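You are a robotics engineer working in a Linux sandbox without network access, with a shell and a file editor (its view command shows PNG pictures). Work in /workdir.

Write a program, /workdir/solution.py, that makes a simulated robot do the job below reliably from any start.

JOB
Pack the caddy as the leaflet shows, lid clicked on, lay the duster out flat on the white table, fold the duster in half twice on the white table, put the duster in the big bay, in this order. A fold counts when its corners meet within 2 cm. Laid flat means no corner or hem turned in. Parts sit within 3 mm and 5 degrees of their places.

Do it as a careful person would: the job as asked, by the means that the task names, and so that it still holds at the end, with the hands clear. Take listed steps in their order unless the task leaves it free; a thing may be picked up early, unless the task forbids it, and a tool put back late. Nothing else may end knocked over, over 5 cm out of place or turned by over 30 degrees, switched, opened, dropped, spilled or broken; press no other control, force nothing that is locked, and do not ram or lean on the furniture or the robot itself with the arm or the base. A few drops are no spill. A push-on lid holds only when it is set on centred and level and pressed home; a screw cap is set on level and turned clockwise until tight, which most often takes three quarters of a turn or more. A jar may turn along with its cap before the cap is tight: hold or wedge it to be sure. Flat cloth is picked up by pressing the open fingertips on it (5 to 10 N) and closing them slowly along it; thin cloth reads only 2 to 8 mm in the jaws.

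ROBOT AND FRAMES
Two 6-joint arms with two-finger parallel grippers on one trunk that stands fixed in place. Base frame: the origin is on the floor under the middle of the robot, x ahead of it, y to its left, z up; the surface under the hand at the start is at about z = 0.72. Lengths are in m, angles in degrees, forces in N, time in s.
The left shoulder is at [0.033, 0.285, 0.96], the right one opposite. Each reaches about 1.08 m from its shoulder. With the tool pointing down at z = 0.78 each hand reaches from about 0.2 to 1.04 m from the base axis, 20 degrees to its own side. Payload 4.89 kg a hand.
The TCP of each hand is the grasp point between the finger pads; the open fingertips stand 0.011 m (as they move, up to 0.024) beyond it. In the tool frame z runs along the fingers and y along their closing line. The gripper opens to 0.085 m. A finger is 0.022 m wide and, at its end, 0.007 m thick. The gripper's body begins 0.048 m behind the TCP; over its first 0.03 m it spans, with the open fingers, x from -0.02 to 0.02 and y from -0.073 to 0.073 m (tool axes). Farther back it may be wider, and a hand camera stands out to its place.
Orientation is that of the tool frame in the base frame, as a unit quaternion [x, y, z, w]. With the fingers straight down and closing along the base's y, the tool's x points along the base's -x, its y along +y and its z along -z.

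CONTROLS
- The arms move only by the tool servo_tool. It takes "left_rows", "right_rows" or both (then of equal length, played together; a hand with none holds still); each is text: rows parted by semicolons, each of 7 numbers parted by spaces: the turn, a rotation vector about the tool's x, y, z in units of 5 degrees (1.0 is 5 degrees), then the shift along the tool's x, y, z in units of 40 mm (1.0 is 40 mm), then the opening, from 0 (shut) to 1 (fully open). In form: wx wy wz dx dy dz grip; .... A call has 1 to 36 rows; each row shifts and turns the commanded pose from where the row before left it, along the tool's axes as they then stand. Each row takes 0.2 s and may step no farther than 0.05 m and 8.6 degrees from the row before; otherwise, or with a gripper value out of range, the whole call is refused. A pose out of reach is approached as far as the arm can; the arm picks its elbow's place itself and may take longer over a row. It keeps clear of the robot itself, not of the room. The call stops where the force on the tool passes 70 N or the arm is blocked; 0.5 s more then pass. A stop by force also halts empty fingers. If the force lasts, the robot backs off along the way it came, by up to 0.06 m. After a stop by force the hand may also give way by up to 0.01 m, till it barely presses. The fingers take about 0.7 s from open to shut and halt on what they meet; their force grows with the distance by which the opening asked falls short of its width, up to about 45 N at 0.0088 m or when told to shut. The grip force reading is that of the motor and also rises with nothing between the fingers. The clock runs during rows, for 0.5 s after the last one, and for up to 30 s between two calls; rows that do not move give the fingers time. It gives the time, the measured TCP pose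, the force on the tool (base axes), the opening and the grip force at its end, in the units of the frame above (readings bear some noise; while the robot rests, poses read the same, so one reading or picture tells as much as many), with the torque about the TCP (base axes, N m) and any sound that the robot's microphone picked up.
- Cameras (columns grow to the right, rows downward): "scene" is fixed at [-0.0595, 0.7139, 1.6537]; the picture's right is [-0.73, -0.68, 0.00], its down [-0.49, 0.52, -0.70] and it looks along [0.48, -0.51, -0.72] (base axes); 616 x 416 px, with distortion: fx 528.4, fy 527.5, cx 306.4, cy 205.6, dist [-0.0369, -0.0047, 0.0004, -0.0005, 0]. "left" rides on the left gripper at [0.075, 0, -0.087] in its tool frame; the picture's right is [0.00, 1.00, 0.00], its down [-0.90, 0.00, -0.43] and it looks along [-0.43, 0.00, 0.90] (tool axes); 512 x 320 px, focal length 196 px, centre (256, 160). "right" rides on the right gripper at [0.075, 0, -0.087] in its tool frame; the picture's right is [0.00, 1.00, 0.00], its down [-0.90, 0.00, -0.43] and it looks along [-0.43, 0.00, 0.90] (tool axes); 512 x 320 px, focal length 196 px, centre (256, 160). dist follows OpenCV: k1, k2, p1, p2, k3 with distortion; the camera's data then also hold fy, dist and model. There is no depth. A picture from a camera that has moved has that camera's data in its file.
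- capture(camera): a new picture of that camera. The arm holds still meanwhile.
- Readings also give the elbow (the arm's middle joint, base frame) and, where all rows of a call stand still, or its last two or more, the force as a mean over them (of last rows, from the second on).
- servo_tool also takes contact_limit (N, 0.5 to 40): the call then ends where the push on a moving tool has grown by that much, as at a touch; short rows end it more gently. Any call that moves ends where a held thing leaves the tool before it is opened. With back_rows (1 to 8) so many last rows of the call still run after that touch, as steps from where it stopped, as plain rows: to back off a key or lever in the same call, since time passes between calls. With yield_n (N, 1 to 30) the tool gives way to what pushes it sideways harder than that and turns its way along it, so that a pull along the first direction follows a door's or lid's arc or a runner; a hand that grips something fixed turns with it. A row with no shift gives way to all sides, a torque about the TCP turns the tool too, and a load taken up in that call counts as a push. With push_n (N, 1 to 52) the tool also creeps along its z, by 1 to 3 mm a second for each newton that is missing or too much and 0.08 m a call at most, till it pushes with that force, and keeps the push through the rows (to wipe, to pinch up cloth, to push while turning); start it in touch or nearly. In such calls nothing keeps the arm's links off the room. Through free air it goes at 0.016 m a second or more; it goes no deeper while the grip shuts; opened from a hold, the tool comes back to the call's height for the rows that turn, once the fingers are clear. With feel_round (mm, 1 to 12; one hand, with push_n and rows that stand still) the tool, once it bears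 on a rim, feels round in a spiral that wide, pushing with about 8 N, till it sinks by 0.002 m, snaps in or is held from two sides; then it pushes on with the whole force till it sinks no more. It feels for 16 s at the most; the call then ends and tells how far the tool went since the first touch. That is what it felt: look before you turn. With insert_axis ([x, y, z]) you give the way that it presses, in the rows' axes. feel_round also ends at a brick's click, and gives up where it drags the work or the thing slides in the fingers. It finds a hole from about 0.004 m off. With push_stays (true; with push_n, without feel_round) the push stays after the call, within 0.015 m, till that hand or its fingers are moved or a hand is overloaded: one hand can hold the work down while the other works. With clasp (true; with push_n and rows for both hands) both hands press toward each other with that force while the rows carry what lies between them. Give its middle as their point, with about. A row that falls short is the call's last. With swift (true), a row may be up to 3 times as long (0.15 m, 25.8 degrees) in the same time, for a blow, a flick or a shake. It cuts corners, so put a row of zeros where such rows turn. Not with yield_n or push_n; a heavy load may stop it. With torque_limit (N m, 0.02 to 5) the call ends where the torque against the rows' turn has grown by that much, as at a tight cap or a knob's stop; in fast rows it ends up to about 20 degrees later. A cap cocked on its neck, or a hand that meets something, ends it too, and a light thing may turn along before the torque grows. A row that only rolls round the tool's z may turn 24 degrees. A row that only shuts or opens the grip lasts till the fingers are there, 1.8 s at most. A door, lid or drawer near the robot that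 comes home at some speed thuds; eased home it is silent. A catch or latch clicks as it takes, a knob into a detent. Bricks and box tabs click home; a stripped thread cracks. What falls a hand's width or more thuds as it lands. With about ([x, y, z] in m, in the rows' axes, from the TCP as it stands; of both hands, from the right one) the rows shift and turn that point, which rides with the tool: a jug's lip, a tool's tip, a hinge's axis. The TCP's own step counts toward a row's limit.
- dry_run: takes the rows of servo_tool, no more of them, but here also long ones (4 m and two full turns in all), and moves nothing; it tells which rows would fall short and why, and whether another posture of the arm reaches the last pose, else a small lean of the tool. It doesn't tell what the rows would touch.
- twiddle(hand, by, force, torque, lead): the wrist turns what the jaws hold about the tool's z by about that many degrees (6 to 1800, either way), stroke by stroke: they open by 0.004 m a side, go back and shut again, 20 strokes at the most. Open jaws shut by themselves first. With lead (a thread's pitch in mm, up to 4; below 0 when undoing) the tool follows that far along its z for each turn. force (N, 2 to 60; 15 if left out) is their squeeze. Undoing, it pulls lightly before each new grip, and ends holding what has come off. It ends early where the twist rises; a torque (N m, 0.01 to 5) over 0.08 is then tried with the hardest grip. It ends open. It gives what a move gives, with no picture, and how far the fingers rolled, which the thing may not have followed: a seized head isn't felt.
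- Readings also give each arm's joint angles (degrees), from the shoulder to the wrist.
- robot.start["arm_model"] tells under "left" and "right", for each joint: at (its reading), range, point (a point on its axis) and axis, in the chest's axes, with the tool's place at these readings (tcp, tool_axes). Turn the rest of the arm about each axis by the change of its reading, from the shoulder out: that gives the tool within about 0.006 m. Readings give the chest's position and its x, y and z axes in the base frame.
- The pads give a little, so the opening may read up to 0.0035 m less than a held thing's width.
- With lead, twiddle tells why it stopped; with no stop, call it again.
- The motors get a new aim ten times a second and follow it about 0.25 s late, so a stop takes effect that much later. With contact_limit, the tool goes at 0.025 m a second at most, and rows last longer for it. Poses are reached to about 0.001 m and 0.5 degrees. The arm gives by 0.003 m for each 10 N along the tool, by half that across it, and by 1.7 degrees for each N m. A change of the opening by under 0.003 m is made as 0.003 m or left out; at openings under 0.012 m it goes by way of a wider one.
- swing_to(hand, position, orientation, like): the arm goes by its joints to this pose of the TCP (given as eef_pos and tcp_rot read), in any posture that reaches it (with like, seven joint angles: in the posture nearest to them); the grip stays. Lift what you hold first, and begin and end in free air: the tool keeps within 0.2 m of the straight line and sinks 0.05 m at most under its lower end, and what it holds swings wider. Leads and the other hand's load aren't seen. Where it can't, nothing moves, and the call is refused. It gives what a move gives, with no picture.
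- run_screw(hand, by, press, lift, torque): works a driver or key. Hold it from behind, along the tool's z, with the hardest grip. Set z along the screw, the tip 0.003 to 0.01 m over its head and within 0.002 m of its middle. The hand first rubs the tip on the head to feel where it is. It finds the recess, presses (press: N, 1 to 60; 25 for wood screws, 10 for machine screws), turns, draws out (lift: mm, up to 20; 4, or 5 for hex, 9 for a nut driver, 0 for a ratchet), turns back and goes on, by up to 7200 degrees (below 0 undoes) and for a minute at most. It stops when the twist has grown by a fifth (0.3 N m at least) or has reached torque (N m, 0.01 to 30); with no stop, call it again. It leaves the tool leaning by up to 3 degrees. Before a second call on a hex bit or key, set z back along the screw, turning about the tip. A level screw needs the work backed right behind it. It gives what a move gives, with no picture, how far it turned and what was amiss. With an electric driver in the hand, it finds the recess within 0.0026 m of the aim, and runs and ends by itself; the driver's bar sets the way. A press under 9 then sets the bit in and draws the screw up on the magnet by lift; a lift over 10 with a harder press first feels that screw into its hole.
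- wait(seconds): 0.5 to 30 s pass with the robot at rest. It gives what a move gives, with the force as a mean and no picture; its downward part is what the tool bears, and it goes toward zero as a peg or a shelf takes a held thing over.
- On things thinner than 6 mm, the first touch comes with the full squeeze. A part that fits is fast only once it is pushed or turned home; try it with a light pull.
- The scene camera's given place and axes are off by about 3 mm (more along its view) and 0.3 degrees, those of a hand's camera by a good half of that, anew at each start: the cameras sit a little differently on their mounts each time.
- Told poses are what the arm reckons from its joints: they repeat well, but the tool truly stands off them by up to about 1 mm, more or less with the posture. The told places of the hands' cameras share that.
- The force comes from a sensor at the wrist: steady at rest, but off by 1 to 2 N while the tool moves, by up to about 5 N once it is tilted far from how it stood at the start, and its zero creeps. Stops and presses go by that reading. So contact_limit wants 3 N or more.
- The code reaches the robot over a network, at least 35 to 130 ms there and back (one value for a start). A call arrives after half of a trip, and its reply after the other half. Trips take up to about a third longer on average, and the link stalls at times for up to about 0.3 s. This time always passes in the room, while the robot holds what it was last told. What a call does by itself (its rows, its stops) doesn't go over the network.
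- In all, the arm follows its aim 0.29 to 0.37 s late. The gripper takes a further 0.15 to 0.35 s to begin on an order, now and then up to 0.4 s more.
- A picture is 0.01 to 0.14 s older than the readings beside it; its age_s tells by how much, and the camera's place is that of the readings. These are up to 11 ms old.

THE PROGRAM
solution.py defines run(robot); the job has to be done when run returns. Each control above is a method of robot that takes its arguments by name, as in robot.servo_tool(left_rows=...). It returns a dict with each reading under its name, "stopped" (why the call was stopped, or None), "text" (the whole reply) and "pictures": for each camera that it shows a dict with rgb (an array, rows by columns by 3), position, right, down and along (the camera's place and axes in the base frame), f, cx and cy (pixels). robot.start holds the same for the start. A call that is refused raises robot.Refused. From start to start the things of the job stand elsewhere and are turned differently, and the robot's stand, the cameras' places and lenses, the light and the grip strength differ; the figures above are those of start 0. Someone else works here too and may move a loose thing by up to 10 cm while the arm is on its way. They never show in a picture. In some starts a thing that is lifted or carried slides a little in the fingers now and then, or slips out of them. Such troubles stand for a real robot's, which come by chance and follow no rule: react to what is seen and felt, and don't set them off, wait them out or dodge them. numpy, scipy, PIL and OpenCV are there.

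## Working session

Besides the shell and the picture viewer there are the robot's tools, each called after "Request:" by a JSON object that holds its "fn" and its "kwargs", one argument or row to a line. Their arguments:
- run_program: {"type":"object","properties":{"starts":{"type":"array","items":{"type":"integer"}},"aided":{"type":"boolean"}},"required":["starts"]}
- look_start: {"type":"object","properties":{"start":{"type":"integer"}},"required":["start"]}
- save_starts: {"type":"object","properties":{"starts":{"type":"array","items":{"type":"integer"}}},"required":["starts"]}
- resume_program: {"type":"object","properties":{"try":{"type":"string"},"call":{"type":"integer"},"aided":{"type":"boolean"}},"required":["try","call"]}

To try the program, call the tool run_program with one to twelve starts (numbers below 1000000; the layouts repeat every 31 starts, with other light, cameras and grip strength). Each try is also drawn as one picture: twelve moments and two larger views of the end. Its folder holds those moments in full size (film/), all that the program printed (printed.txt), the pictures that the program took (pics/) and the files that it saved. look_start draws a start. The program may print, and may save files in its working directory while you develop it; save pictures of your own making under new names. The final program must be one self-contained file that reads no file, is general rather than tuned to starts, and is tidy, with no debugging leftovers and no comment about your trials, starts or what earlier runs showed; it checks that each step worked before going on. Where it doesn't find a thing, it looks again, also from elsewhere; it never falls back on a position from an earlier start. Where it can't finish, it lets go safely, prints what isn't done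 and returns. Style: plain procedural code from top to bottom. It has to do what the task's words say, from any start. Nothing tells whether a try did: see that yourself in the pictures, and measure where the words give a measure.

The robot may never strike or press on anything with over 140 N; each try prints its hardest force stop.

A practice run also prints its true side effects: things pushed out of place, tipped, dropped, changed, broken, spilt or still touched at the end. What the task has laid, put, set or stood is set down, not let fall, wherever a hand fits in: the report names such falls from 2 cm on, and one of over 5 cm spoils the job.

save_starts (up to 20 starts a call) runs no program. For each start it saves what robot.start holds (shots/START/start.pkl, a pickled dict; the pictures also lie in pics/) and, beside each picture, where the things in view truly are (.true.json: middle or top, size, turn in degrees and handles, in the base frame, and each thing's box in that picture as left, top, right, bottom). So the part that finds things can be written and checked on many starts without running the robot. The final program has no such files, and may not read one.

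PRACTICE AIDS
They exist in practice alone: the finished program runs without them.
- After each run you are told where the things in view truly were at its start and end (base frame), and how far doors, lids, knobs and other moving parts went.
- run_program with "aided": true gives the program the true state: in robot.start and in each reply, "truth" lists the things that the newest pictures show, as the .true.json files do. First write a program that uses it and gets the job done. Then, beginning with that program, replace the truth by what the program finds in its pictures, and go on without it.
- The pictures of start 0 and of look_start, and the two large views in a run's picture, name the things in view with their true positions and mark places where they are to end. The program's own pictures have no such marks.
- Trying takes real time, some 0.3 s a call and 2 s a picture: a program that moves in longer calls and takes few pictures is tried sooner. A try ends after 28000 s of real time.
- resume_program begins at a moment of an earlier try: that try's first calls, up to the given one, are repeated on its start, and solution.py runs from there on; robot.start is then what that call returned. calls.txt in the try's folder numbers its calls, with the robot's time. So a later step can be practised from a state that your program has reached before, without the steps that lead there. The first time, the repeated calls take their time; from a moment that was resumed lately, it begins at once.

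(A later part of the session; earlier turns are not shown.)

```bash
cd /workdir; cat src/f_duster.py | cut -c1-230 | tail -n +341
```

```text
    From now on the left hand rests over the table, so that cloth that clings to a finger does not end on the floor."""
    caddy = now["places"]["caddy"][:2]
    grid = make_grid(caddy + [-0.45, -1.0], caddy + [0.55, -0.13], 0.005)
    clear = np.zeros(grid["shape"], bool)
    for ahead in (-0.08, 0.16):
        colour, seen = from_above(overhead(robot, caddy + [ahead, -0.46]), grid, TABLE_Z)
        white = (np.abs(depth_and_hue(colour)[0]) < 0.13) & (colour.mean(-1) > 0.45)
        clear |= seen & (white | ndimage.binary_dilation(yellowness(colour) > 0.5, iterations=3))
    clear = ndimage.binary_fill_holes(clear) & ~ndimage.binary_opening(~clear, iterations=2)
    now["heap"], now["clear"] = None, (grid, clear)
    for room in ((84, 88), (80, 80), (72, 72)):
        spots = grid_places(grid)[ndimage.minimum_filter(clear, room, mode="constant")]
        if len(spots):
            now["spot"] = now["duster"] = spots[np.argmin(np.linalg.norm(spots - [0.47, 0.1], axis=1))]
            line = now["spot"] - np.outer(np.arange(0.0, 0.5, 0.002), [1.0, 0.0])
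            now["edge"] = np.median([line[np.argmax(grid_sample(grid, clear, line + [0.0, aside]) < 0.5), 0] for aside in (-0.15, 0.0, 0.15)])
            now["rest"]["left"] = [now["edge"] + 0.2, caddy[1] + 0.08]
            log("SPOT", now["edge"] - TRUTH.get("white table", {"top": [0, 0]})["top"][0] + 0.304, now["spot"], now["spot"] - TRUTH.get("white table", {"top": [0, 0]})["top"][:2], room)  # dev
            return
    raise Trouble("there is no room on the table for the duster")


def shows_whole(view, outline):
    rim = with_height(outline + 0.008 * np.array([unit(point) for point in outline - outline.mean(0)]), CLOTH_Z)
    return sample(view["free"], project(view, rim)).min() > 0.99


def look_at_duster(robot, yaw=0.0, slant=0.0, nearest=0.49):
    """The duster's outline, seen whole from above if that can be had."""
    outline = None
    for height in (nearest, nearest + 0.03, 0.6):
        view = now["view"] = overhead(robot, now["duster"], height, yaw, slant)
        outline = duster_outline([view], now["duster"], 0.45)
        if outline is not None:
            now["duster"] = (outline.min(0) + outline.max(0)) / 2
            if shows_whole(view, outline):
                break
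    if outline is None:
        raise Trouble("the duster is not to be seen")
    return outline


def corner_doubt(corner):
    """Near 0 for a clean corner of the duster; larger where it looks more like the end of a fold."""
    return abs(corner["angle"] - 90) / 20 + corner["blunt"] / 0.004 + corner["crooked"] / 0.002


def outline_grip(outline, near, out, top_only, bite=BITE):
    """A grip where a line through `near` along `out` leaves the outline."""
    aside, ahead = np.abs((outline - near) @ leftward(out)), (outline - near) @ out
    edge, farthest = [ahead[(aside < half) & (np.abs(ahead) < 0.07)].max(initial=-0.02) for half in (0.0015, 0.012)]
    return edge_grip(near + out * edge, out, 1, *((-0.01, TOP_BITE) if top_only else (farthest - edge + 0.01, bite)))


def hem_ends(outline, corner, way):
    """From a corner, the point of the outline that is farthest along one of its hems, and how good a line the two make."""
    walk = outline[(corner["index"] + way * np.arange(min(480, len(outline) * 2 // 3))) % len(outline)]
    along = fit_line(walk[4:max(60, int(1000 * corner["hems"][way < 0]))])[1]
    forward, inward = (walk - corner["point"]) @ along, (walk - corner["point"]) @ leftward(along) * way
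    worth = np.where(np.hypot(forward, inward) < DUSTER_SIDE + 0.012, forward - np.abs(inward), -1.0)
    worth += 0.5 * np.minimum.accumulate(np.minimum(0.0, inward + 0.01 + 0.08 * forward))
    best = int(np.argmax(worth))
    return walk[best], float(worth[best])


def opening_lays(outline, top_only):
    """Two-handed lays by a corner and a point as far as can be along one of its hems.

    The more open the duster lies, the more a hem of full length is worth: a short one has a turned-in end."""
    lays, corners, opened = [], outline_corners(outline), signed_area(outline) / DUSTER_SIDE ** 2
    for corner in corners:
        for side in (1, -1):
            end, worth = hem_ends(outline, corner, side)
            along, whole = unit(end - corner["point"]), worth > 0.28
            out = -side * leftward(along)
            if not whole and any(other["angle"] < 110 and length(other["point"] - end) < 0.03 for other in corners):
                end = end - along * 0.03
            again = sum(any(length(point - held) < 0.085 for held in now["held"]) for point in (end, corner["point"]))
            cost = corner_doubt(corner) + (DUSTER_SIDE - worth) / (0.018 if opened > 0.8 else 0.05) + (0.0, 0.5, 2.5)[again] - 4 * out @ now["open"]
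            if length(end - corner["point"]) < 0.17 or cost > 11:
                continue
            inset = CORNER_INSET if whole else INSET
            grips = [outline_grip(outline, point, out, top_only, HEM_BITE if whole else BITE) for point in (corner["point"] + along * inset, end - along * inset)]
            for left, right in (grips, grips[::-1]):
                ahead = -leftward(unit(left["at"] - right["at"]))
                way = np.array([-math.copysign(1.0, ahead @ out), 0.0])
                goal = now["spot"] + way * (DUSTER_SIDE / 2 - BITE)
                routes = [(combing_route(0.3, goal, 0.11), -3 * opened)] if way[0] > 0 else []
                for route, dearer in routes + [(hanging_route(0.3, 0.44 - shorter), shorter / 0.1) for shorter in (0.0, 0.04, 0.08, 0.12, 0.16)]:
                    lay = plan_lay({"left": left, "right": right}, -heading(ahead), way, goal, route, whole=whole)
                    if lay:
                        lays.append(dict(lay, cost=lay["cost"] / 3 + cost + dearer))
                        lays[-1]["note"] = (corner_doubt(corner), worth, top_only, dearer)  # dev
                        if dearer >= 0:
                            break
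    return lays


def dragging_lays(outline, top_only):
    """One-handed lays that draw the duster out by a corner, so that the corner opposite trails free."""
    lays, way = [], np.array([0.0, -1.0])
    for corner in outline_corners(outline):
        grip = outline_grip(outline, corner["point"], corner["out"], top_only)
        for twist in (0, 45, -45, 135, -135, 180):
            lay = plan_lay({"right": grip}, heading(way) - heading(-corner["out"]) + twist, way, now["spot"] + way * 0.22, hanging_route(0.42, 0.44))
            if lay:
                jutting = length(corner["point"] - outline.mean(0))
                lays.append(dict(lay, cost=lay["cost"] / 2 + corner_doubt(corner) - jutting / 0.05 + abs(twist) / 90 - 8 * corner["out"] @ now["open"]))
                lays[-1]["note"] = (corner_doubt(corner), twist, top_only)  # dev
    return lays


def drawn_taut(robot, lay):
    """Part the hands till the hem between them is straight. Gives the lay with the span that leaves it just slack."""
    widest = DUSTER_SIDE - 2 * CORNER_INSET - 0.002 if lay["whole"] else 0.36
    apart = lay_poses(with_span(lay, widest), *lay["route"][3])
    if widest - span_of(lay) < 0.004 or any(p is None for p in apart.values()):
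        return lay
    taut = move(robot, apart, speed=0.014, contact_limit=3)
    span = length((tips("left") - tips("right"))[:2]) - 0.008 * bool(taut)
    log("SPAN", span_of(lay), span, taut)  # dev
    wider = dict(with_span(lay, span), goal=lay["goal"] - [0.0, max(0.0, span - 0.3) / 2])
    return wider if stations_of(wider) else lay


def hang_and_lay(robot, lay):
    lay = slackened(lay, 0.003)
    carry_through(robot, stations_of(lay)[:4], 0.18)
    now["duster"] = now["spot"]
    if len(lay["grips"]) == 2:
        lay = drawn_taut(robot, lay)
    carry_through(robot, stations_of(lay)[3:4])
    carry_through(robot, stations_of(lay)[4:], 0.13, 0.008)
    now["held"], now["last way"] = [tips(hand)[:2] for hand in lay["grips"]], lay["way"]
    let_go(robot, lay)


def is_flat(sheet, leeway=1.0):
    return (np.abs(sheet["sides"] - DUSTER_SIDE).max() < 0.012 * leeway and sheet["corner gaps"].max() < 0.01 * leeway
            and sheet["hem gaps"].max() < 0.007 * leeway and 1 - sheet["area"] / DUSTER_SIDE ** 2 < 0.05 * leeway)


def turned_in(sheet):
    """The places where the outline falls short of the whole square: each with the way out and by how much."""
    corners, outline, places = sheet["corners"], sheet["outline"], []
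    for i, (a, b) in enumerate(zip(corners, np.roll(corners, -1, axis=0))):
        out, short = -leftward(unit(b - a)), DUSTER_SIDE - sheet["sides"][[i - 1, i - 3]]
        for share in (0.08, 0.28, 0.5, 0.72, 0.92):
            point = a + share * (b - a)
            near = outline[np.abs((outline - point) @ leftward(out)) < 0.01]
            gap = -((near - point) @ out).max(initial=-0.1)
            places.append((point - out * gap, out, gap + short @ [1 - share, share]))
        if sheet["corner gaps"][i] > 0.009:
            places.append((a - unit(a - sheet["middle"]) * sheet["corner gaps"][i], unit(a - sheet["middle"]), sheet["corner gaps"][i]))
    return [place for place in places if 0.008 < place[2] < 0.07]


def smooth_out(robot, sheet):
    """Stroke outward where a hem or corner seems turned in, till the sheet is flat or that helps no more. Gives the sheet."""
    tried, idle = [], 0
    while not is_flat(sheet, 1.6) and idle < 2 and len(tried) < 6:
        options = []
        for edge, out, depth in turned_in(sheet):
            if all(length(edge - other) > 0.06 or out @ way < 0.9 for other, way in tried):
                held = any((edge - place) @ out < 0.08 and out @ now["last way"] > 0.5 for place in now["held"])
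                options.append((depth * (1 + held), edge, out, depth))
        if not options:
            break
        _, edge, out, depth = max(options, key=lambda option: option[0])
        tried.append((edge, out))
        log("IRON", edge, out, depth)  # dev
        before = sheet["area"]
        if with_either_hand(robot, stroke_flat, stroke_over(edge - out * (min(depth, 0.05) - 0.004), out)):
            sheet = fit_sheet(look_at_duster(robot))
            log_sheet(sheet)  # dev
        idle = 0 if sheet["area"] > before + 0.0004 else idle + 1
    return sheet


def lay_out_flat(robot):
    """Lay the duster again and again till it is flat; the longer it gets no better, the more freely the grips are chosen."""
    best, stalled, dragged, nearly, mishaps, now["held"] = 0.0, 0, False, 0, 0, []
    while now["clock"] < PATIENCE and mishaps < 6:
        try:
            sheet = fit_sheet(look_at_duster(robot))
            log_sheet(sheet)  # dev
            if sheet["area"] > 0.84 * DUSTER_SIDE ** 2:
                sheet = smooth_out(robot, sheet)
            if is_flat(sheet, 1.9):
                sheet, nearly = settle_tips(robot), nearly + 1
                if is_flat(sheet, max(1.0, nearly / 3)):
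                    return square_up(robot, sheet)
            stalled = 0 if sheet["area"] > best + 0.004 else stalled + 1
            best = max(best - 0.002, sheet["area"])
            heaped = sheet["area"] < 0.075
            top_only = heaped and (stalled % 2 == 1 or now["open"].any())
            dearer = 20 if not heaped else -8 if stalled % 5 in (2, 3) else 20 if dragged else 8 - min(stalled, 2)
            lays = opening_lays(sheet["outline"], top_only)
            lays += [dict(lay, cost=lay["cost"] + dearer) for lay in dragging_lays(sheet["outline"], top_only)]
            lay = take_hold(robot, [dict(lay, cost=lay["cost"] + now["chance"].uniform(0, min(stalled, 4 if heaped else 1.5))) for lay in lays])
            dragged, now["open"] = len(lay["grips"]) == 1, np.zeros(2)
            hang_and_lay(robot, lay)
            mishaps = 0
        except Trouble as trouble:
            log("TROUBLE", trouble)  # dev
            mishaps += 1
            drop_everything(robot)
    raise Trouble("the duster would not lie flat")


# ---------------------------------------------------------------- folding

FOLD_GAPS = [(0.049, 0.05), (0.07, 0.066)]


def measure_sheet(robot, folds=0):
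    """The sheet as seen from two opposite sides. That cancels the error in how the camera sits, and tells how high its tips stand."""
    (first, first_eye), (second, second_eye) = [(fit_sheet(look_at_duster(robot, yaw, 17.0, (0.49, 0.39, 0.27)[folds])), now["view"]["position"])
                                                for yaw in (-90.0, 90.0)]
    order = min((np.roll(np.arange(4), k) for k in range(4)), key=lambda order: length(first["corners"][order] - second["corners"]))
    base = (second_eye - first_eye)[:2] / (first_eye[2] - TABLE_Z)
    heights = (first["tips"][order] - second["tips"]) @ base / (base @ base)
    sheet = dict(second, heights=heights - heights.min(), middle=(first["middle"] + second["middle"]) / 2)
    sheet.update({key: (first[key][order] + second[key]) / 2 for key in ("corners", "sides", "tips", "corner gaps", "hem gaps")})
    log_measure(sheet, heights)  # dev
    return sheet


def settle_tips(robot):
    """Stroke out the tips that fall short, and uncurl those that stand up. Gives the sheet."""
    sheet = measure_sheet(robot)
    for stroking in (True, False, False):
        curled = np.flatnonzero(sheet["corner gaps"] > 0.0095 if stroking else sheet["heights"] > 0.009)
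        for i in curled:
            out = unit(sheet["corners"][i] - sheet["middle"])
            tip = sheet["tips"][i] + out * 0.25 * sheet["heights"][i]
            now['uncurl'] = (int(stroking), K(), sheet['middle'])  # dev
            if stroking:
                with_either_hand(robot, stroke_flat, stroke_over(sheet["corners"][i] - out * 2 * sheet["corner gaps"][i], out))
            else:
                with_either_hand(robot, uncurl, pleat_grip(tip - out * 0.046, out, 0.05))
            log_uncurl(tip)  # dev
        if len(curled):
            sheet = measure_sheet(robot)
    return sheet


def square_up(robot, sheet):
    """Draw a skewed sheet out along its shorter diagonal, with a fingertip on either end. Gives the sheet."""
    for _ in range(2):
        diagonals = sheet["corners"][:2] - sheet["corners"][2:]
        shorter = int(np.argmin(np.linalg.norm(diagonals, axis=1)))
        lacking, way = (length(diagonals[1 - shorter]) - length(diagonals[shorter])) / 2, unit(diagonals[shorter])
        if lacking < 0.0045:
            break
        ends, way = sheet["corners"][[shorter, shorter + 2]] + np.outer([-0.04, 0.04], way), way * (lacking * 1.2 + 0.002)
        if way[1] < 0:
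            ends, way = ends[::-1], -way
        poses = {hand: level_pose(hand, end, TABLE_Z + 0.008, heading(end - now["shoulder"][hand][:2]), 0.0, (0.0, 0.0), -way) for hand, end in zip(HANDS, ends)}
        if any(p is None for p in poses.values()) or not arms_can(robot, approach(poses) + [poses]):
            break
        log("SQUARE", lacking * 2)  # dev
        go(robot, routes_of(approach(poses)), 0.02, opening=0.0)
        go(robot, poses, speed=0.1, rest=1)
        play(robot, {"left": [(poses["left"], 0.0)] * 5}, push_n=8, push_stays=True)
        play(robot, {"right": [(poses["right"], 0.0)] * 5}, push_n=8, push_stays=True)
        play(robot, {"right": [(shifted(where("right"), -way * share), 0.0) for share in np.linspace(0.15, 1.0, 6)]}, push_n=8)
        go(robot, {hand: leaned_to_reach(hand, raised(where(hand), 0.05)) for hand in HANDS}, 0.03)
        sheet = measure_sheet(robot)
    return sheet


def folding_lays(sheet, layers, gap):
    """Lays that lift the sheet by both ends of its middle line, so that the halves hang together, and draw them down on the table."""
    corners, lays, hang = sheet["corners"], [], (DUSTER_SIDE - gap) / 2 + 0.008
    middles = (corners + np.roll(corners, -1, axis=0)) / 2
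    for i in np.flatnonzero(sheet["sides"] > sheet["sides"].max() - 0.05):
        line, hem = unit(middles[i] - middles[i - 2]), unit(corners[i - 3] - corners[i] + corners[i - 2] - corners[i - 1])
        places = {"left": middles[i] - line * INSET, "right": middles[i - 2] + line * INSET}
        ahead = hem * math.copysign(1.0, -leftward(line) @ hem)
        grips = {hand: pleat_grip(places[hand], ahead, gap) for hand in sorted(HANDS, key=lambda hand: -places[hand] @ now["spine"])}
        on_top = np.where((corners - sheet["middle"]) @ ahead < 0, 1.0, 1.5 * ((corners - sheet["middle"]) @ line < 0))
        curled = (sheet["heights"] * on_top).max() * (layers == 1)
        for shift in (0.08, 0.04, 0.0):
            for way, dearer in ((toward(0), 0.0), (toward(180), 5.0)):
                centre = now["spot"] - [shift, 0.0]
                if layers == 2:
                    line_of_bay = in_base(now["places"]["caddy"], BAY_MIDDLE)[0] - way[0] * (shift + 0.02)
                    centre = now["spot"] + [np.clip(line_of_bay - now["spot"][0], -0.11, 0.11), 0.06]
                goal = centre + way * (DUSTER_SIDE / 4 - gap / 2)
                route = combing_route(hang, goal, 0.016) if way[0] > 0 else hanging_route(hang, 0.24)
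                lay = plan_lay(grips, -heading(ahead), way, goal, route, centre=centre)
                if lay:
                    lays.append(dict(lay, cost=lay["cost"] + curled / 0.01 - shift / 0.08 + dearer))
                    lays[-1]["note"] = (shift, dearer, curled)  # dev
    return lays


def fold_in_half(robot, sheet, layers):
    """Fold the sheet and give it as it then lies. The jaws tell whether the pleat holds every layer, and none of them crumpled."""
    for gap in FOLD_GAPS[layers - 1]:
        lay = take_hold(robot, folding_lays(sheet, layers, gap))
        log_halves("pinch", lay, layers)  # dev
        by_spine, by_hems = (width(hand) for hand in lay["grips"])
        if (by_hems > 0.0035 * (layers - 1) and max(by_spine, by_hems) < 0.0033 * layers) or gap == FOLD_GAPS[layers - 1][-1]:
            break
        undo_pleat(robot, lay)
        log_halves("undone", lay, layers)  # dev
        sheet = measure_sheet(robot, layers - 1)
    lay = slackened(lay, 0.002)
    carry_through(robot, stations_of(lay)[:4])
    log_halves("hang", lay, layers)  # dev
    carry_through(robot, stations_of(lay)[4:], 0.1, 0.008)
    log_halves("land", lay, layers)  # dev
    tip_over(robot, lay)
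    log_halves("end", lay, layers)  # dev
    now["spine"], now["open"], now["duster"] = lay["way"], -lay["way"] * (layers == 1), lay["centre"]
    return measure_sheet(robot, layers)
```

```bash
cd /workdir; cat src/a_motion.py | cut -c1-200
```

```text
"""Pack the polishing caddy, then lay out the duster, fold it twice and put it in the big bay."""
import math

import cv2
import numpy as np
from scipy import ndimage
from scipy.optimize import least_squares
from scipy.spatial.transform import Rotation

HANDS = ("left", "right")
SIDE = {"left": 1.0, "right": -1.0}
TABLE_Z = 0.72
FULL_OPEN = 0.085
CAMERA_ON_TOOL = np.array([0.075, 0.0, -0.087])

# What the program knows: the newest readings, what each hand was last told, and what it has seen.
now = {}


class Trouble(Exception):
    """A step that could not be done."""


# ---------------------------------------------------------------- geometry
# A pose is [x, y, z, yaw, lean x, lean y]: the TCP, the turn about the fingers' axis (0: closing
# along the base's y), and the degrees by which the fingers point ahead and to the left of down.

def unit(v):
    v = np.asarray(v, float)
    return v / max(np.linalg.norm(v), 1e-12)


def length(v):
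    return float(np.linalg.norm(v))


def heading(v):
    return math.degrees(math.atan2(v[1], v[0]))


def toward(degrees):
    return np.array([math.cos(math.radians(degrees)), math.sin(math.radians(degrees))])


def leftward(v):
    return np.array([-v[1], v[0]])


def wrap(angle, period=360.0):
    return (angle + period / 2) % period - period / 2


def turn(vector_in_degrees):
    return Rotation.from_rotvec(vector_in_degrees, degrees=True).as_matrix()


def pose(xy, z, yaw=0.0, lean=(0.0, 0.0)):
    return np.array([xy[0], xy[1], z, yaw, lean[0], lean[1]], float)


def raised(p, by):
    return p + [0, 0, by, 0, 0, 0]


def at_height(p, z):
    return raised(p, z - p[2])


def shifted(p, by):
    return p + [by[0], by[1], 0, 0, 0, 0]


def spun(v, degrees):
    v, (c, s) = np.asarray(v, float), toward(degrees)
    return np.stack([c * v[..., 0] - s * v[..., 1], s * v[..., 0] + c * v[..., 1]], -1)


def axes(p):
    return turn([p[5], -p[4], 0]) @ turn([0, 0, p[3]]) @ np.diag([-1.0, 1.0, -1.0])


def pose_from_axes(position, frame, near_yaw):
    z = frame[:, 2]
    lean = unit(z[:2]) * math.degrees(math.atan2(length(z[:2]), -z[2]))
    upright = turn([lean[1], -lean[0], 0]).T @ frame
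    return pose(position, position[2], near_yaw + wrap(heading(-upright[:, 0]) - near_yaw), lean)


def tip_length(width):
    """How far the fingertips stand beyond the TCP at an opening; they swing on an arc."""
    return math.sqrt(0.057 ** 2 - (width / 2 - 0.006) ** 2) - 0.0327


def tips_pose(xy, z, yaw, lean, gap):
    """The pose that puts the lowest edge of the fingertips at height z over xy."""
    p = pose(xy, z, yaw, lean)
    frame = axes(p)
    p[:3] -= frame[:, 2] * tip_length(gap)
    return raised(p, 0.011 * abs(frame[2, 0]) + (gap / 2 + 0.007) * abs(frame[2, 1]))


def arm_stretch(hand, p):
    """For a pose: how far the wrist is from the shoulder, and the angle of the last joint."""
    frame = axes(p)
    wrist = p[:3] - 0.242 * frame[:, 2] - now["shoulder"][hand]
    offset = math.degrees(math.asin(min(1.0, 0.134 / length(wrist[:2]))))
    ahead = toward(heading(wrist) + SIDE[hand] * offset)
    across = np.append(leftward(ahead), 0.0)
    link = unit(np.cross(frame[:, 2], across))
    inner = wrist - 0.1 * link
    roll = math.degrees(math.atan2(-link @ frame[:, 1], -link @ frame[:, 0]))
    rough = p[3] - heading(ahead)
    return math.hypot(inner[:2] @ ahead, inner[2]), rough + wrap(roll - rough)


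def reachable(hand, p):
    stretch, roll = arm_stretch(hand, p)
    return 0.165 < stretch < 0.805 and abs(roll) < 168


def outward(hand, p):
    return unit(p[:2] - now["shoulder"][hand][:2])


def leaned_to_reach(hand, p):
    """The pose, with the fingers pointing away from the shoulder or toward it as far as is needed to reach it."""
    way = outward(hand, p) * (1 if arm_stretch(hand, p)[0] > 0.5 else -1)
    for extra in range(0, 46, 3):
        leaned = np.concatenate([p[:4], p[4:] + extra * way])
        if 0.16 < arm_stretch(hand, leaned)[0] < 0.8:
            break
    return leaned


def level_poses(hand, xy, z, yaw, gap, lean=(0.0, 0.0), stroke=(0.0, 0.0), most=35):
    """The poses that have both fingertips level over xy and stay in reach through a stroke, the most upright first."""
    for extra in sorted(range(-most, most + 1, 5), key=abs):
        p = tips_pose(xy, z, yaw, np.array(lean) + toward(yaw) * extra, gap)
        if reachable(hand, p) and reachable(hand, shifted(p, stroke)):
            yield p


def level_pose(*arguments):
    return next(level_poses(*arguments), None)


def rest_pose(hand):
    return leaned_to_reach(hand, pose(now["rest"][hand], 1.08))


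# ---------------------------------------------------------------- moving

def note(reply):
    now.update({key: value for key, value in reply.items() if key != "pictures"})
    now["clicks"] += sum(sound in line for line in reply.get("text", "").splitlines() if line.startswith("heard")
                         for sound in ("snap", "click"))
    return reply


def where(hand):
    frame = Rotation.from_quat(now[hand + "_tcp_rot"]).as_matrix()
    return pose_from_axes(np.array(now[hand + "_eef_pos"]), frame, now["yaw"][hand])


def tips(hand):
    p = where(hand)
    return p[:3] + axes(p)[:, 2] * tip_length(width(hand))


def width(hand):
    return now[hand + "_grip_width"]


def force(hand):
    return np.array(now[hand + "_force"])


def row_text(a, b, opening):
    frame = axes(a)
    spin = Rotation.from_matrix(frame.T @ axes(b)).as_rotvec(degrees=True) / 5
    shift = frame.T @ (b[:3] - a[:3]) / 0.04
    return " ".join("%.5f" % v for v in (*spin, *shift, min(1.0, max(0.0, opening / FULL_OPEN))))


def play(robot, paths, **options):
    """Play, for each hand, a list of (pose, opening), one a row. Gives why it stopped, or None."""
    count = len(next(iter(paths.values())))
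    last = {hand: where(hand) for hand in paths}
    for first in range(0, count, 36):
        rows = {}
        for hand, path in paths.items():
            texts = []
            for p, opening in path[first:first + 36]:
                texts.append(row_text(last[hand], p, opening))
                last[hand], now["opening"][hand] = p, opening
            rows[hand + "_rows"] = ";".join(texts)
        reply = note(robot.servo_tool(**rows, **options))
        for hand in paths:
            now["yaw"][hand] = (now["yaw"][hand] + last[hand][3]) / 2
            now["yaw"][hand] = where(hand)[3]
        if reply["stopped"]:
            return reply["stopped"]
    return None


def move(robot, routes, speed=0.22, rest=0, opening=None, **options):
    """Move the hands together through their lists of poses, with a soft start and end."""
    routes = {hand: np.vstack([where(hand), route]) for hand, route in routes.items()}
    cost = np.zeros(len(next(iter(routes.values()))) - 1)
    for route in routes.values():
        legs = np.diff(route, axis=0)
        turning = np.abs(legs[:, 3]) + np.linalg.norm(legs[:, 4:], axis=1)
        cost = np.maximum(cost, np.maximum(np.linalg.norm(legs[:, :3], axis=1) / (0.2 * speed), turning / 8.3))
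    marks = np.concatenate([[0.0], np.cumsum(cost + 1e-6)])
    strides = np.ones(max(1, math.ceil(marks[-1])))
    if marks[-1] > 2:
        strides = np.concatenate([[0.5], strides[1:], [0.5]])
    times = np.cumsum(np.concatenate([strides, np.zeros(rest)])) / strides.sum() * marks[-1]
    paths = {}
    for hand, route in routes.items():
        gap = now["opening"][hand] if opening is None else opening
        paths[hand] = [(p, gap) for p in np.stack([np.interp(times, marks, c) for c in route.T], 1)]
    return play(robot, paths, **options)


def miss(hand, p):
    """How far the hand is from a pose, with 1 degree counted as 1 mm."""
    error = where(hand) - p
    return max(length(error[:3]), length(error[3:]) / 1000)


def go(robot, routes, within=0.008, **options):
    """Move through free air and make sure that the hands got there."""
    stopped = move(robot, routes, **options)
    if stopped and "left the tool" in stopped and min(now["opening"][hand] for hand in routes) > 0.004:
        stopped = move(robot, routes, **options)
    ends = {hand: np.atleast_2d(route)[-1] for hand, route in routes.items()}
    if not stopped and any(miss(hand, end) > within - 0.002 for hand, end in ends.items()):
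        stopped = move(robot, ends, **{**options, "rest": 1})
    if stopped or any(miss(hand, end) > within for hand, end in ends.items()):
        raise Trouble("the arm did not get where it was sent" + (" (%s)" % stopped if stopped else ""))


def set_jaws(robot, hands, opening, rows=1, **options):
    paths = {}
    for hand in hands:
        gaps = np.linspace(min(width(hand), FULL_OPEN), opening, rows + 1)[1:]
        paths[hand] = [(where(hand), gap) for gap in gaps]
    return play(robot, paths, **options)


def begin(robot):
    now.clear()
    now.update({"clicks": 0, "places": {}, "feet": {}, "in holder": {"brush", "stick"}, "packed": [], "jaws off": 0.0, "felt": 0.0,
                "spine": np.zeros(2), "open": np.zeros(2), "last way": np.zeros(2), "chance": np.random.default_rng(0)})
    note(robot.start)
    now["rest"] = {"left": [0.45, 0.45], "right": [0.45, -0.57]}
    now["mount"] = {hand: np.zeros(6) for hand in HANDS}
    now["yaw"] = {hand: 0.0 for hand in HANDS}
    now["opening"] = {hand: FULL_OPEN for hand in HANDS}
    chest = np.array(robot.start["chest position"])
    now["shoulder"] = {hand: chest + [0.06, 0.42 * SIDE[hand], 0.0] for hand in HANDS}
    for hand in HANDS:
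        if hand not in robot.start.get("pictures", {}): learn_tint(hand, np.uint8([[[230, 215, 200]]])); continue  # dev
        learn_tint(hand, robot.start["pictures"][hand]["rgb"])
```

```bash
cd /workdir; for d in runs/083_*; do echo $d; grep -E "SAY (land|off|pat)|BAY |LEAN" $d/log.txt | cut -c1-330 | tail -12; done; sed -n 1,60p dev/lab.py
```

```text
runs/083_start496
BAY [-0.0033, 0.0065, -0.0001, 0.0001] [0.0046, 0.0022, 0.0079, 0.0007] [0.0007, 0.0006, 0.0027, 0.0026] [0.0909, 0.1037]
runs/083_start500
SAY land   (725 15 27) (705 9 35) (734 19 1) (724 21 1) top 0.755 spread 46 700.0
LEAN -40.0
SAY land   (677 431 45) (677 425 41) (680 425 36) (676 422 37) top 0.765 spread 12 792.5
SAY off    (669 439 21) (671 433 21) (670 435 7) (666 430 8) top 0.741 spread 16 796.7
SAY pat    (657 456 15) (656 450 20) (661 450 7) (656 446 7) top 0.74 spread 14 805.6
BAY [0.0042, 0.0021, 0.0041, 0.0025] [0.0067, 0.0015, 0.0056, 0.0011] [0.0011, 0.0007, 0.0006, 0.0022] [0.0918, 0.0999]
SAY land   (730 20 1) (734 8 18) (717 18 29) (731 18 1) top 0.751 spread 31 1214.0
LEAN -40.0
SAY land   (679 426 38) (678 430 43) (673 427 45) (681 426 36) top 0.765 spread 12 1345.0
SAY off    (670 437 8) (669 441 8) (665 437 16) (670 437 7) top 0.741 spread 10 1349.2
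runs/083_start507
SAY land   (674 -48 1) (659 -50 29) (671 -50 22) (668 -46 1) top 0.749 spread 32 985.5
LEAN -40.0
SAY land   (527 329 39) (521 331 49) (523 332 48) (523 327 43) top 0.769 spread 12 1124.4
SAY off    (519 343 7) (512 340 16) (513 344 15) (515 339 7) top 0.741 spread 12 1128.7
SAY pat    (515 346 7) (507 343 14) (509 348 12) (511 343 7) top 0.741 spread 11 1137.3
BAY [0.0038, 0.007, 0.0026, 0.0022] [0.0012, 0.0063, 0.0016, 0.0041] [0.002, 0.0016, 0.0012, 0.0017] [0.0947, 0.0897]
runs/083_start518
SAY land   (729 -32 37) (736 -27 25) (747 -29 2) (745 -29 1) top 0.759 spread 40 607.8
LEAN -40.0
SAY land   (628 435 46) (623 432 46) (626 428 39) (628 425 35) top 0.766 spread 15 771.2
SAY off    (620 443 26) (611 441 15) (615 439 8) (615 436 7) top 0.746 spread 21 775.3
SAY pat    (613 447 16) (610 443 14) (614 440 8) (614 437 7) top 0.742 spread 13 783.5
BAY [0.009, 0.0057, 0.0074, -0.0014] [0.0012, 0.0028, 0.0037, 0.0029] [0.0013, 0.0008, 0.0014, 0.0007] [0.09, 0.091]
SAY land   (721 -32 31) (737 -29 1) (735 -29 2) (730 -29 31) top 0.76 spread 34 1256.2
runs/083_start519
SAY land   (729 -22 1) (715 -33 15) (731 -19 22) (729 -22 4) top 0.751 spread 23 745.0
LEAN -40.0
SAY land   (681 376 36) (672 377 47) (674 381 47) (679 375 38) top 0.767 spread 14 869.9
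SAY off    (672 390 7) (663 385 9) (665 394 7) (671 388 7) top 0.744 spread 10 874.2
SAY pat    (670 393 7) (659 389 8) (661 397 7) (668 391 7) top 0.743 spread 12 882.7
BAY [0.0039, 0.0068, 0.0062, 0.0056] [0.0024, 0.004, 0.005, 0.0059] [0.0013, 0.001, 0.0013, 0.0012] [0.0903, 0.0888]
runs/083_start520
SAY land   (772 -192 5) (735 -205 36) (770 -193 26) (766 -190 5) top 0.756 spread 50 554.5
LEAN -40.0
SAY land   (679 276 36) (670 276 46) (677 281 43) (674 272 38) top 0.766 spread 13 698.0
SAY off    (670 289 7) (661 286 14) (666 293 9) (667 287 7) top 0.745 spread 12 702.4
SAY pat    (667 292 7) (659 288 14) (663 296 8) (665 288 7) top 0.745 spread 11 712.4
BAY [0.0101, 0.0038, 0.0053, 0.0032] [0.0063, 0.0025, 0.0027, 0.0035] [0.0021, 0.001, 0.0011, 0.0019] [0.0875, 0.0888]
SAY land   (788 -193 5) (778 -202 32) (773 -197 30) (788 -196 1) top 0.752 spread 33 1205.2
LEAN -40.0
SAY land   (674 276 41) (677 282 44) (673 278 45) (678 274 35) top 0.765 spread 12 1319.6
SAY off    (665 287 9) (669 288 22) (664 284 22) (668 286 7) top 0.742 spread 16 1323.9
SAY pat    (663 288 8) (664 293 18) (659 289 19) (667 287 7) top 0.742 spread 15 1333.3
BAY [0.0028, 0.0061, 0.0035, 0.0143] [0.0032, 0.0014, 0.0033, 0.0073] [0.0008, 0.0017, 0.0011, 0.0014] [0.0936, 0.0961]
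runs/083_start521
SAY land   (672 -6 1) (672 -11 1) (654 -8 29) (668 -12 24) top 0.749 spread 33 908.9
LEAN -40.0
SAY land   (528 427 39) (531 429 38) (522 425 44) (524 427 44) top 0.764 spread 12 1018.6
SAY off    (517 440 7) (519 441 7) (516 436 20) (517 441 19) top 0.74 spread 14 1023.0
SAY pat    (517 441 7) (519 442 7) (512 441 19) (515 446 16) top 0.74 spread 14 1031.5
BAY [0.0038, 0.0036, 0.0087, 0.0015] [0.0033, 0.0054, 0.0034, 0.0025] [0.0017, 0.0016, 0.0014, 0.0006] [0.0911, 0.0918]
runs/083_start522
SAY land   (668 -72 25) (664 -71 25) (669 -72 1) (659 -74 11) top 0.751 spread 25 584.8
LEAN -40.0
SAY land   (524 331 47) (519 329 50) (527 326 39) (523 324 41) top 0.77 spread 14 723.3
SAY off    (511 343 15) (512 340 21) (516 340 7) (514 336 12) top 0.741 spread 15 727.5
SAY pat    (492 350 7) (509 345 76) (513 345 7) (510 341 7) top 0.796 spread 71 736.2
BAY [0.0093, 0.003, 0.0107, 0.0291] [0.0073, 0.0016, 0.0019, 0.0297] [0.0022, 0.0012, 0.0049, 0.0015] [0.1102, 0.1018]
SAY land   (646 -84 36) (666 -78 20) (670 -77 6) (665 -82 5) top 0.756 spread 39 1177.8
runs/083_start523
SAY land   (722 -94 1) (712 -102 29) (723 -96 22) (721 -95 2) top 0.749 spread 31 628.6
LEAN -40.0
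SAY land   (576 275 38) (574 279 45) (575 280 45) (575 276 40) top 0.765 spread 9 738.4
SAY off    (565 285 7) (565 287 14) (563 291 9) (563 288 8) top 0.742 spread 7 742.8
SAY pat    (560 292 7) (550 300 58) (549 299 7) (558 294 8) top 0.781 spread 53 751.5
BAY [0.0119, 0.0001, 0.0047, 0.0171] [0.0079, 0.002, 0.0016, 0.0044] [0.0022, 0.0009, 0.0008, 0.0025] [0.1054, 0.1017]
SAY land   (695 -97 29) (722 -104 8) (718 -91 2) (719 -94 1) top 0.749 spread 37 1363.5
runs/083_start524
SAY land   (695 50 5) (686 46 29) (680 45 34) (694 48 1) top 0.756 spread 36 1060.9
LEAN -40.0
SAY land   (623 470 38) (623 476 44) (619 474 47) (627 467 32) top 0.767 spread 18 1188.3
SAY off    (614 483 8) (611 487 7) (608 485 12) (616 477 7) top 0.744 spread 12 1192.6
SAY pat    (614 485 8) (611 490 7) (607 490 13) (616 479 7) top 0.744 spread 15 1201.3
BAY [0.0111, 0.0038, 0.007, 0.0004] [0.003, 0.0007, 0.001, 0.0043] [0.0012, 0.0028, 0.0016, 0.0008] [0.0899, 0.0904]
runs/083_start525
runs/083_start526
SAY land   (730 -40 2) (729 -43 30) (718 -46 33) (729 -42 1) top 0.758 spread 34 624.8
SAY land   (733 -49 1) (726 -52 22) (734 -49 25) (728 -48 14) top 0.75 spread 24 1207.1
LEAN -40.0
SAY land   (679 326 37) (675 325 43) (679 333 45) (676 328 42) top 0.765 spread 11 1309.3
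SAY off    (668 338 7) (668 333 16) (668 343 15) (665 336 15) top 0.749 spread 10 1313.5
SAY pat    (662 344 7) (652 345 12) (654 349 12) (659 343 10) top 0.743 spread 11 1322.1
BAY [0.0084, 0.0019, 0.0063, 0.0074] [0.0044, 0.0027, 0.002, 0.0087] [0.0023, 0.001, 0.0013, 0.0022] [0.0947, 0.1002]
import os
def K():
    return np.array(TRUTH.setdefault('duster', {'own_corners': np.zeros((4, 3)).tolist(), 'top_z': 0, 'lies_open': 0})['own_corners'])
def meet(tag, say=True):
    k = K()
    text = '%s %s z%s %s %s' % (tag, sorted(round(length(k[i] - k[j]) * 1000) for i in range(4) for j in range(i)), np.round(k[:, 2] * 1000 - 720).astype(int).tolist(), TRUTH['duster']['lies_open'], TRUTH['duster']['top_z'])
    log('MEET', text)
    if say: print(text)
def lab_begin(robot, caddy, holder, spot):
    begin(robot)
    now['opening'] = {h: FULL_OPEN for h in HANDS}
    for h in HANDS: now['yaw'][h] = where(h)[3]
    now['spot'] = now['duster'] = np.array(spot); now['heap'] = None; now['held'] = []; now['open sides'] = []
    now['packed'] = list(PARTS); note_caddy(np.array(caddy)); now['feet'] = {n: PARTS[n]['rest'] for n in PARTS}; now['places']['holder'] = np.array(holder)
    grid = make_grid(np.array(caddy[:2]) + [-0.195, -0.86], np.array(caddy[:2]) + [0.41, -0.2], 0.005); now['clear'] = (grid, np.ones(grid['shape'], bool))
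def pop():
    lines = open('/workdir/dev/queue.txt').read().strip().split('\n')
    open('/workdir/dev/queue.txt', 'w').write('\n'.join(lines[1:]) + '\n')
    print(lines[0]); log('PARAMS', lines[0])
    V = eval('dict(%s)' % lines[0]); globals().update({k: v for k, v in V.items() if k.isupper()})
    return V
def log_sheet(sheet):
    log("SHEET", sheet["area"] / DUSTER_SIDE ** 2, sheet["sides"], sheet["corner gaps"], sheet["hem gaps"], true_skew(sheet), np.round(K()[:, 2] * 1000 - 720))
def no_packing(robot):
    find_parts(robot, ("holder", "cork", "tin", "lid"), find_caddy(robot))
    for n in ('brush', 'stick'): now['places'].pop(n)
def log_measure(sheet, heights):
    k = K(); k = k[[np.argmin(np.linalg.norm(k[:, :2] - c, axis=1)) for c in sheet['corners']]]
    log("SHEET2", sheet["area"] / DUSTER_SIDE ** 2, sheet["sides"], sheet["corner gaps"], 'h', np.round(heights * 1000), 'true', np.round(k[:, 2] * 1000 - 720), np.round((k[:, :2] - sheet['corners']) * 1000))
def log_halves(tag, lay, layers):
    k = K(); hand = next(iter(lay['grips'])); c = np.mean([tips(h) for h in lay['grips']], 0)
    out = spun(lay['grips'][hand]['out'], where(hand)[3] - lay['poses'][hand][3])
    if tag in ("land", "end"): out = lay["way"]
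    if tag == 'pinch': now['k order'] = np.lexsort(((k[:, :2] - c[:2]) @ out, (k[:, :2] - c[:2]) @ leftward(out) * (layers == 1) > 0))
    q = k[now['k order']]
    text = '%s %s' % (tag, ' '.join('(%d %d %d)' % (round((x - c)[:2] @ out * 1000), round((x - c)[:2] @ leftward(out) * 1000), round(x[2] * 1000 - 720)) for x in q))
    log('HALVES', text)
    if now.get('say'): print('  ', text, [width(h) for h in lay['grips']])
def log_uncurl(tip):
    kind, k0, mid = now['uncurl']; i = int(np.argmin(np.linalg.norm(k0[:, :2] - tip, axis=1))); k = K(); o = unit(k0[i, :2] - mid)
    log('UNCURL', kind, i, 'z', round(k0[i, 2] * 1000 - 720), round(k[i, 2] * 1000 - 720), 'out', round((k - k0)[i, :2] @ o * 1000), 'aside', round((k - k0)[i, :2] @ leftward(o) * 1000), 'aim', round((tip - k0[i, :2]) @ o * 1000), 'top', TRUTH['duster']['top_z'])
def spread(n):
    k = K(); d = sorted(length(k[i] - k[j]) for i in range(4) for j in range(i))
    return d[1] if n == 1 else d[-1]
def say(tag):
    k = K(); log('SAY %-6s' % tag, ' '.join('(%d %d %d)' % tuple(np.round(q * 1000 - [0, 0, 720])) for q in k), 'top', TRUTH['duster']['top_z'], 'spread', round(spread(2) * 1000), now['clock'])
LIMIT = 1e9; GO_ON = False; AGAIN = False
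```

```bash
cd /workdir; grep -n -E "TROUBLE|EDGE|NEAR|SPOT" runs/083_start525/log.txt | cut -c1-300; grep -n -i "body\|fall short" runs/083_start525/calls.txt | cut -c1-400 | head -20; cat dev/mock.py | head -80
```

```text
196:SPOT -0.0051 [0.5759, -0.2252] [-0.0911, -0.2152] (84, 88)
742:EDGE -0.0039
792:TROUBLE the arm did not get where it was sent
1038:EDGE -0.0036
1074:TROUBLE the arm did not get where it was sent
1136:TROUBLE the pinch did not take
from env import *
import traceback
TRUTH={'duster':{'own_corners':np.zeros((4,3)).tolist(),'top_z':0,'lies_open':0}}
def log_lay(l): pass
class Mock:
    class Refused(Exception): pass
    def __init__(s):
        now["rest"]={"left":[0.45,0.45],"right":[0.45,-0.57]}; s.P={h:rest_pose(h)[:3] for h in HANDS}; s.R={h:axes(rest_pose(h)) for h in HANDS}; s.w={h:0.085 for h in HANDS}; s.t=0; s.bad=[]
        s.start=dict(s.state(),**{'chest position':[0,0,0.96]})
    def state(s):
        r={'clock':s.t,'stopped':None,'text':''}
        for h in HANDS: r.update({h+'_eef_pos':s.P[h].tolist(),h+'_tcp_rot':Rotation.from_matrix(s.R[h]).as_quat().tolist(),h+'_grip_width':max(s.w[h],0.0031),h+'_force':[0.,0,0],h+'_torque':[0.,0,0]})
        return r
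    def servo_tool(s,**k):
        for h in HANDS:
            for row in k.get(h+'_rows','').split(';') if h+'_rows' in k else ():
                v=np.array(row.split(),float); assert length(v[3:6])*0.04<=0.05 and length(v[:3])*5<=8.6,(row,traceback.format_stack()[-5:])
                s.P[h]=s.P[h]+s.R[h]@v[3:6]*0.04; s.R[h]=s.R[h]@turn(v[:3]*5); s.w[h]=v[6]*0.085; s.t+=0.2
                p=pose_from_axes(s.P[h],s.R[h],now['yaw'][h])
                if not reachable(h,p): s.bad.append((h,[f.name for f in traceback.extract_stack()[-7:-2]][:3],np.round(p,2).tolist(),np.round(arm_stretch(h,p),3).tolist()))
        return s.state()
    def dry_run(s,**k): return {'text':''}
    def capture(s,camera):
        R=s.R[camera]
        return {'pictures':{camera:dict(rgb=np.full((320,512,3),200,np.uint8),position=s.P[camera]+R@CAMERA_ON_TOOL,right=R@[0,1,0],down=R@[-0.9,0,-0.43],along=R@[-0.43,0,0.9],f=196,cx=256,cy=160)}}
def setup(edge,ty):
    r=Mock(); c=np.array([edge+0.304-0.109,ty+0.27,0.0]); lab_begin(r,c,c+[0.1,-0.2,0],[edge+0.21,ty-0.2]); now['edge']=edge
    return r
```

```bash
cd /workdir; for d in runs/07[5-9]_* runs/08[0-2]_*; do if grep -q "SAY off" $d/log.txt 2>/dev/null; then echo $d; grep -E "SAY (off|pat)|MEET bay" $d/log.txt | cut -c1-130; fi; done; grep -n "CADDY_SIZE\b\|BAY_SIZE\|BAY_MIDDLE\|FLOOR_Z =" src/c_things.py src/d_packing.py | head; sed -n 780,795p runs/083_start525/log.txt | cut -c1-500
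```

```text
runs/082_start474
SAY off    (517 343 7) (515 345 8) (513 347 12) (512 335 17) top 0.751 spread 14 1048.2
SAY pat    (516 345 7) (514 347 8) (512 349 11) (511 337 17) top 0.751 spread 14 1056.4
MEET bay [3, 4, 7, 13, 14, 14] z[7, 8, 11, 17] 0.27 0.751
runs/082_start475
SAY off    (521 335 7) (514 337 15) (513 339 7) (516 335 7) top 0.744 spread 11 772.5
SAY pat    (519 338 7) (511 341 14) (510 343 7) (513 338 7) top 0.744 spread 11 780.8
MEET bay [6, 6, 7, 8, 10, 11] z[7, 14, 7, 7] 0.26 0.744
runs/082_start478
SAY off    (459 295 8) (460 285 25) (454 295 8) (458 291 8) top 0.745 spread 21 1233.1
SAY pat    (458 296 7) (456 288 23) (454 297 7) (458 293 7) top 0.743 spread 18 1240.8
MEET bay [3, 4, 6, 17, 18, 18] z[7, 23, 7, 7] 0.26 0.743
runs/082_start479
SAY off    (570 291 9) (568 291 7) (571 288 7) (575 281 26) top 0.746 spread 23 965.9
SAY pat    (569 293 8) (568 293 7) (570 290 7) (575 282 26) top 0.746 spread 23 974.1
MEET bay [1, 3, 4, 21, 22, 23] z[8, 7, 7, 26] 0.25 0.746
runs/082_start480
SAY off    (572 342 12) (566 338 11) (569 340 22) (566 333 21) top 0.749 spread 14 1059.2
SAY pat    (570 345 7) (564 341 8) (566 345 14) (563 338 16) top 0.749 spread 13 1067.0
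MEET bay [7, 7, 8, 8, 9, 13] z[7, 8, 14, 16] 0.25 0.749
runs/082_start482
SAY off    (664 382 7) (665 383 7) (668 391 19) (665 391 20) top 0.743 spread 16 1191.5
SAY pat    (663 382 7) (664 383 7) (664 393 17) (662 393 16) top 0.743 spread 15 1200.2
MEET bay [1, 2, 14, 14, 14, 15] z[7, 7, 17, 16] 0.25 0.743
runs/082_start483
SAY off    (609 342 17) (614 341 7) (615 341 8) (611 346 8) top 0.742 spread 11 655.0
SAY pat    (605 347 13) (612 343 7) (613 343 7) (608 349 9) top 0.743 spread 11 663.8
MEET bay [1, 5, 7, 8, 10, 11] z[13, 7, 7, 9] 0.26 0.743
runs/082_start485
SAY off    (668 437 21) (669 441 15) (670 442 8) (670 443 7) top 0.742 spread 15 620.7
SAY pat    (665 441 17) (666 443 12) (668 444 7) (668 445 7) top 0.742 spread 11 629.0
MEET bay [1, 5, 5, 6, 11, 11] z[17, 12, 7, 7] 0.26 0.742
runs/082_start486
SAY off    (669 395 7) (668 394 8) (664 395 7) (662 384 16) top 0.74 spread 16 678.8
SAY pat    (671 393 7) (670 393 7) (665 394 7) (660 387 14) top 0.74 spread 14 688.5
MEET bay [1, 5, 6, 11, 14, 14] z[7, 7, 7, 14] 0.26 0.74
src/c_things.py:8:CADDY_SIZE, HOLDER_SIZE = (0.302, 0.212), (0.09, 0.044)
src/c_things.py:9:BAY_MIDDLE, BAY_SIZE = (0.036, 0.0), (0.216, 0.198)
src/c_things.py:24:    "caddy": (CADDY_SIZE, PLATE_Z, (0.1, 0.5), (0.24, 0.65)),
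src/c_things.py:56:        joint = BAY_MIDDLE[0] - 0.115
src/c_things.py:57:        blocks = [solid((0.072, CADDY_SIZE[1]), (TABLE_Z, PLATE_Z), middle=(joint - 0.036, 0.0)),
src/c_things.py:58:                  solid((0.23, CADDY_SIZE[1]), (TABLE_Z, WALL_Z), middle=BAY_MIDDLE)]
src/c_things.py:185:        size, top = (CADDY_SIZE, WALL_Z) if name == "caddy" else (HOLDER_SIZE, HOLDER_Z)
src/d_packing.py:24:            things += [(place, CADDY_SIZE, PLATE_Z, False),
src/d_packing.py:25:                       (np.append(in_base(place, BAY_MIDDLE), place[2]), (0.23, CADDY_SIZE[1]), WALL_Z, False)] * (name not in beside)
#460 846.3 shove<slide_over_edge   R2[0.4179 -0.2348 0.7863|0.1 0.5 0.0] F[-0.3, -0.5, -0.3] w0.0700
   K [[338, -151, 713], [670, -153, 721], [676, -153, 722], [343, -153, 718]]
#461 850.6 overhead<look_at_duster   L18[0.5577 0.3395 1.0799|-0.3 0.2 0.2] F[0.3, 0.3, 0.3] w0.0853 R18[0.5058 -0.2001 1.0317|-90.0 -0.3 -7.0] F[-0.5, -1.0, -0.3] w0.0853
#462 capture 110 right overhead<look_at_duster<measure_sheet [[0.338, -0.151, 0.713], [0.67, -0.153, 0.721], [0.676, -0.153, 0.722], [0.343, -0.153, 0.718]] 0.5 0.726
#463 857.0 overhead<look_at_duster   L27[0.5578 0.3395 1.0799|0.2 -0.2 -0.1] F[0.3, 0.3, -0.2] w0.0853 R27[0.5072 -0.2704 1.0331|89.8 0.2 6.8] F[-0.3, 0.2, -0.2] w0.0853
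#464 capture 111 right overhead<look_at_duster<measure_sheet [[0.338, -0.151, 0.713], [0.67, -0.153, 0.721], [0.676, -0.153, 0.722], [0.343, -0.153, 0.718]] 0.5 0.726
SHEET2 0.4965 [0.3287, 0.1626, 0.331, 0.1637] [0.0035, 0.0007, 0.0046, 0.0065] h [3.0, 4.0, 5.0, -10.0] true [-2.0, 1.0, 2.0, -2.0] [[-1.0, 161.0], [-3.0, 163.0], [1.0, 0.0], [-1.0, -2.0]]
OVER 0.331 0.0021 -0.3992
#465 863.8 scoop_strip<fold_again   R32[0.3406 -0.2001 0.8365|-89.8 29.9 0.3] F[0.4, -0.3, 0.7] w0.0700
   K [[338, -151, 713], [670, -153, 721], [676, -153, 722], [343, -153, 718]] right hand out of reach, approached as far as the arm can: row 29 (row 29: the arm would meet the robot's body; short by 0.042 m and 0.0 degrees)
#466 864.7 scoop_strip<fold_again   R5[0.3406 -0.2001 0.8364|-89.7 29.9 0.3] F[0.4, 0.0, 0.7] w0.0700
   K [[338, -151, 713], [670, -153, 721], [676, -153, 722], [343, -153, 718]] right hand out of reach, approached as far as the arm can: row 1 (row 1: the arm would meet the robot's body; short by 0.018 m and 0.0 degrees)
TROUBLE the arm did not get where it was sent
MEET trouble [6, 7, 327, 332, 333, 338] z[-7, 1, 2, -2] 0.5 0.726
#467 866.4 set_jaws<drop_everything<stow_duster   L2[0.5578 0.3401 1.0799|0.2 -0.2 -0.1] F[-0.2, 0.1, 0.3] w0.0600 R2[0.3406 -0.2001 0.8364|-89.7 29.9 0.3] F[0.4, -0.3, 0.4] w0.0600
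   K [[338, -151, 713], [670, -153, 721], [676, -153, 722], [343, -153, 718]]
```

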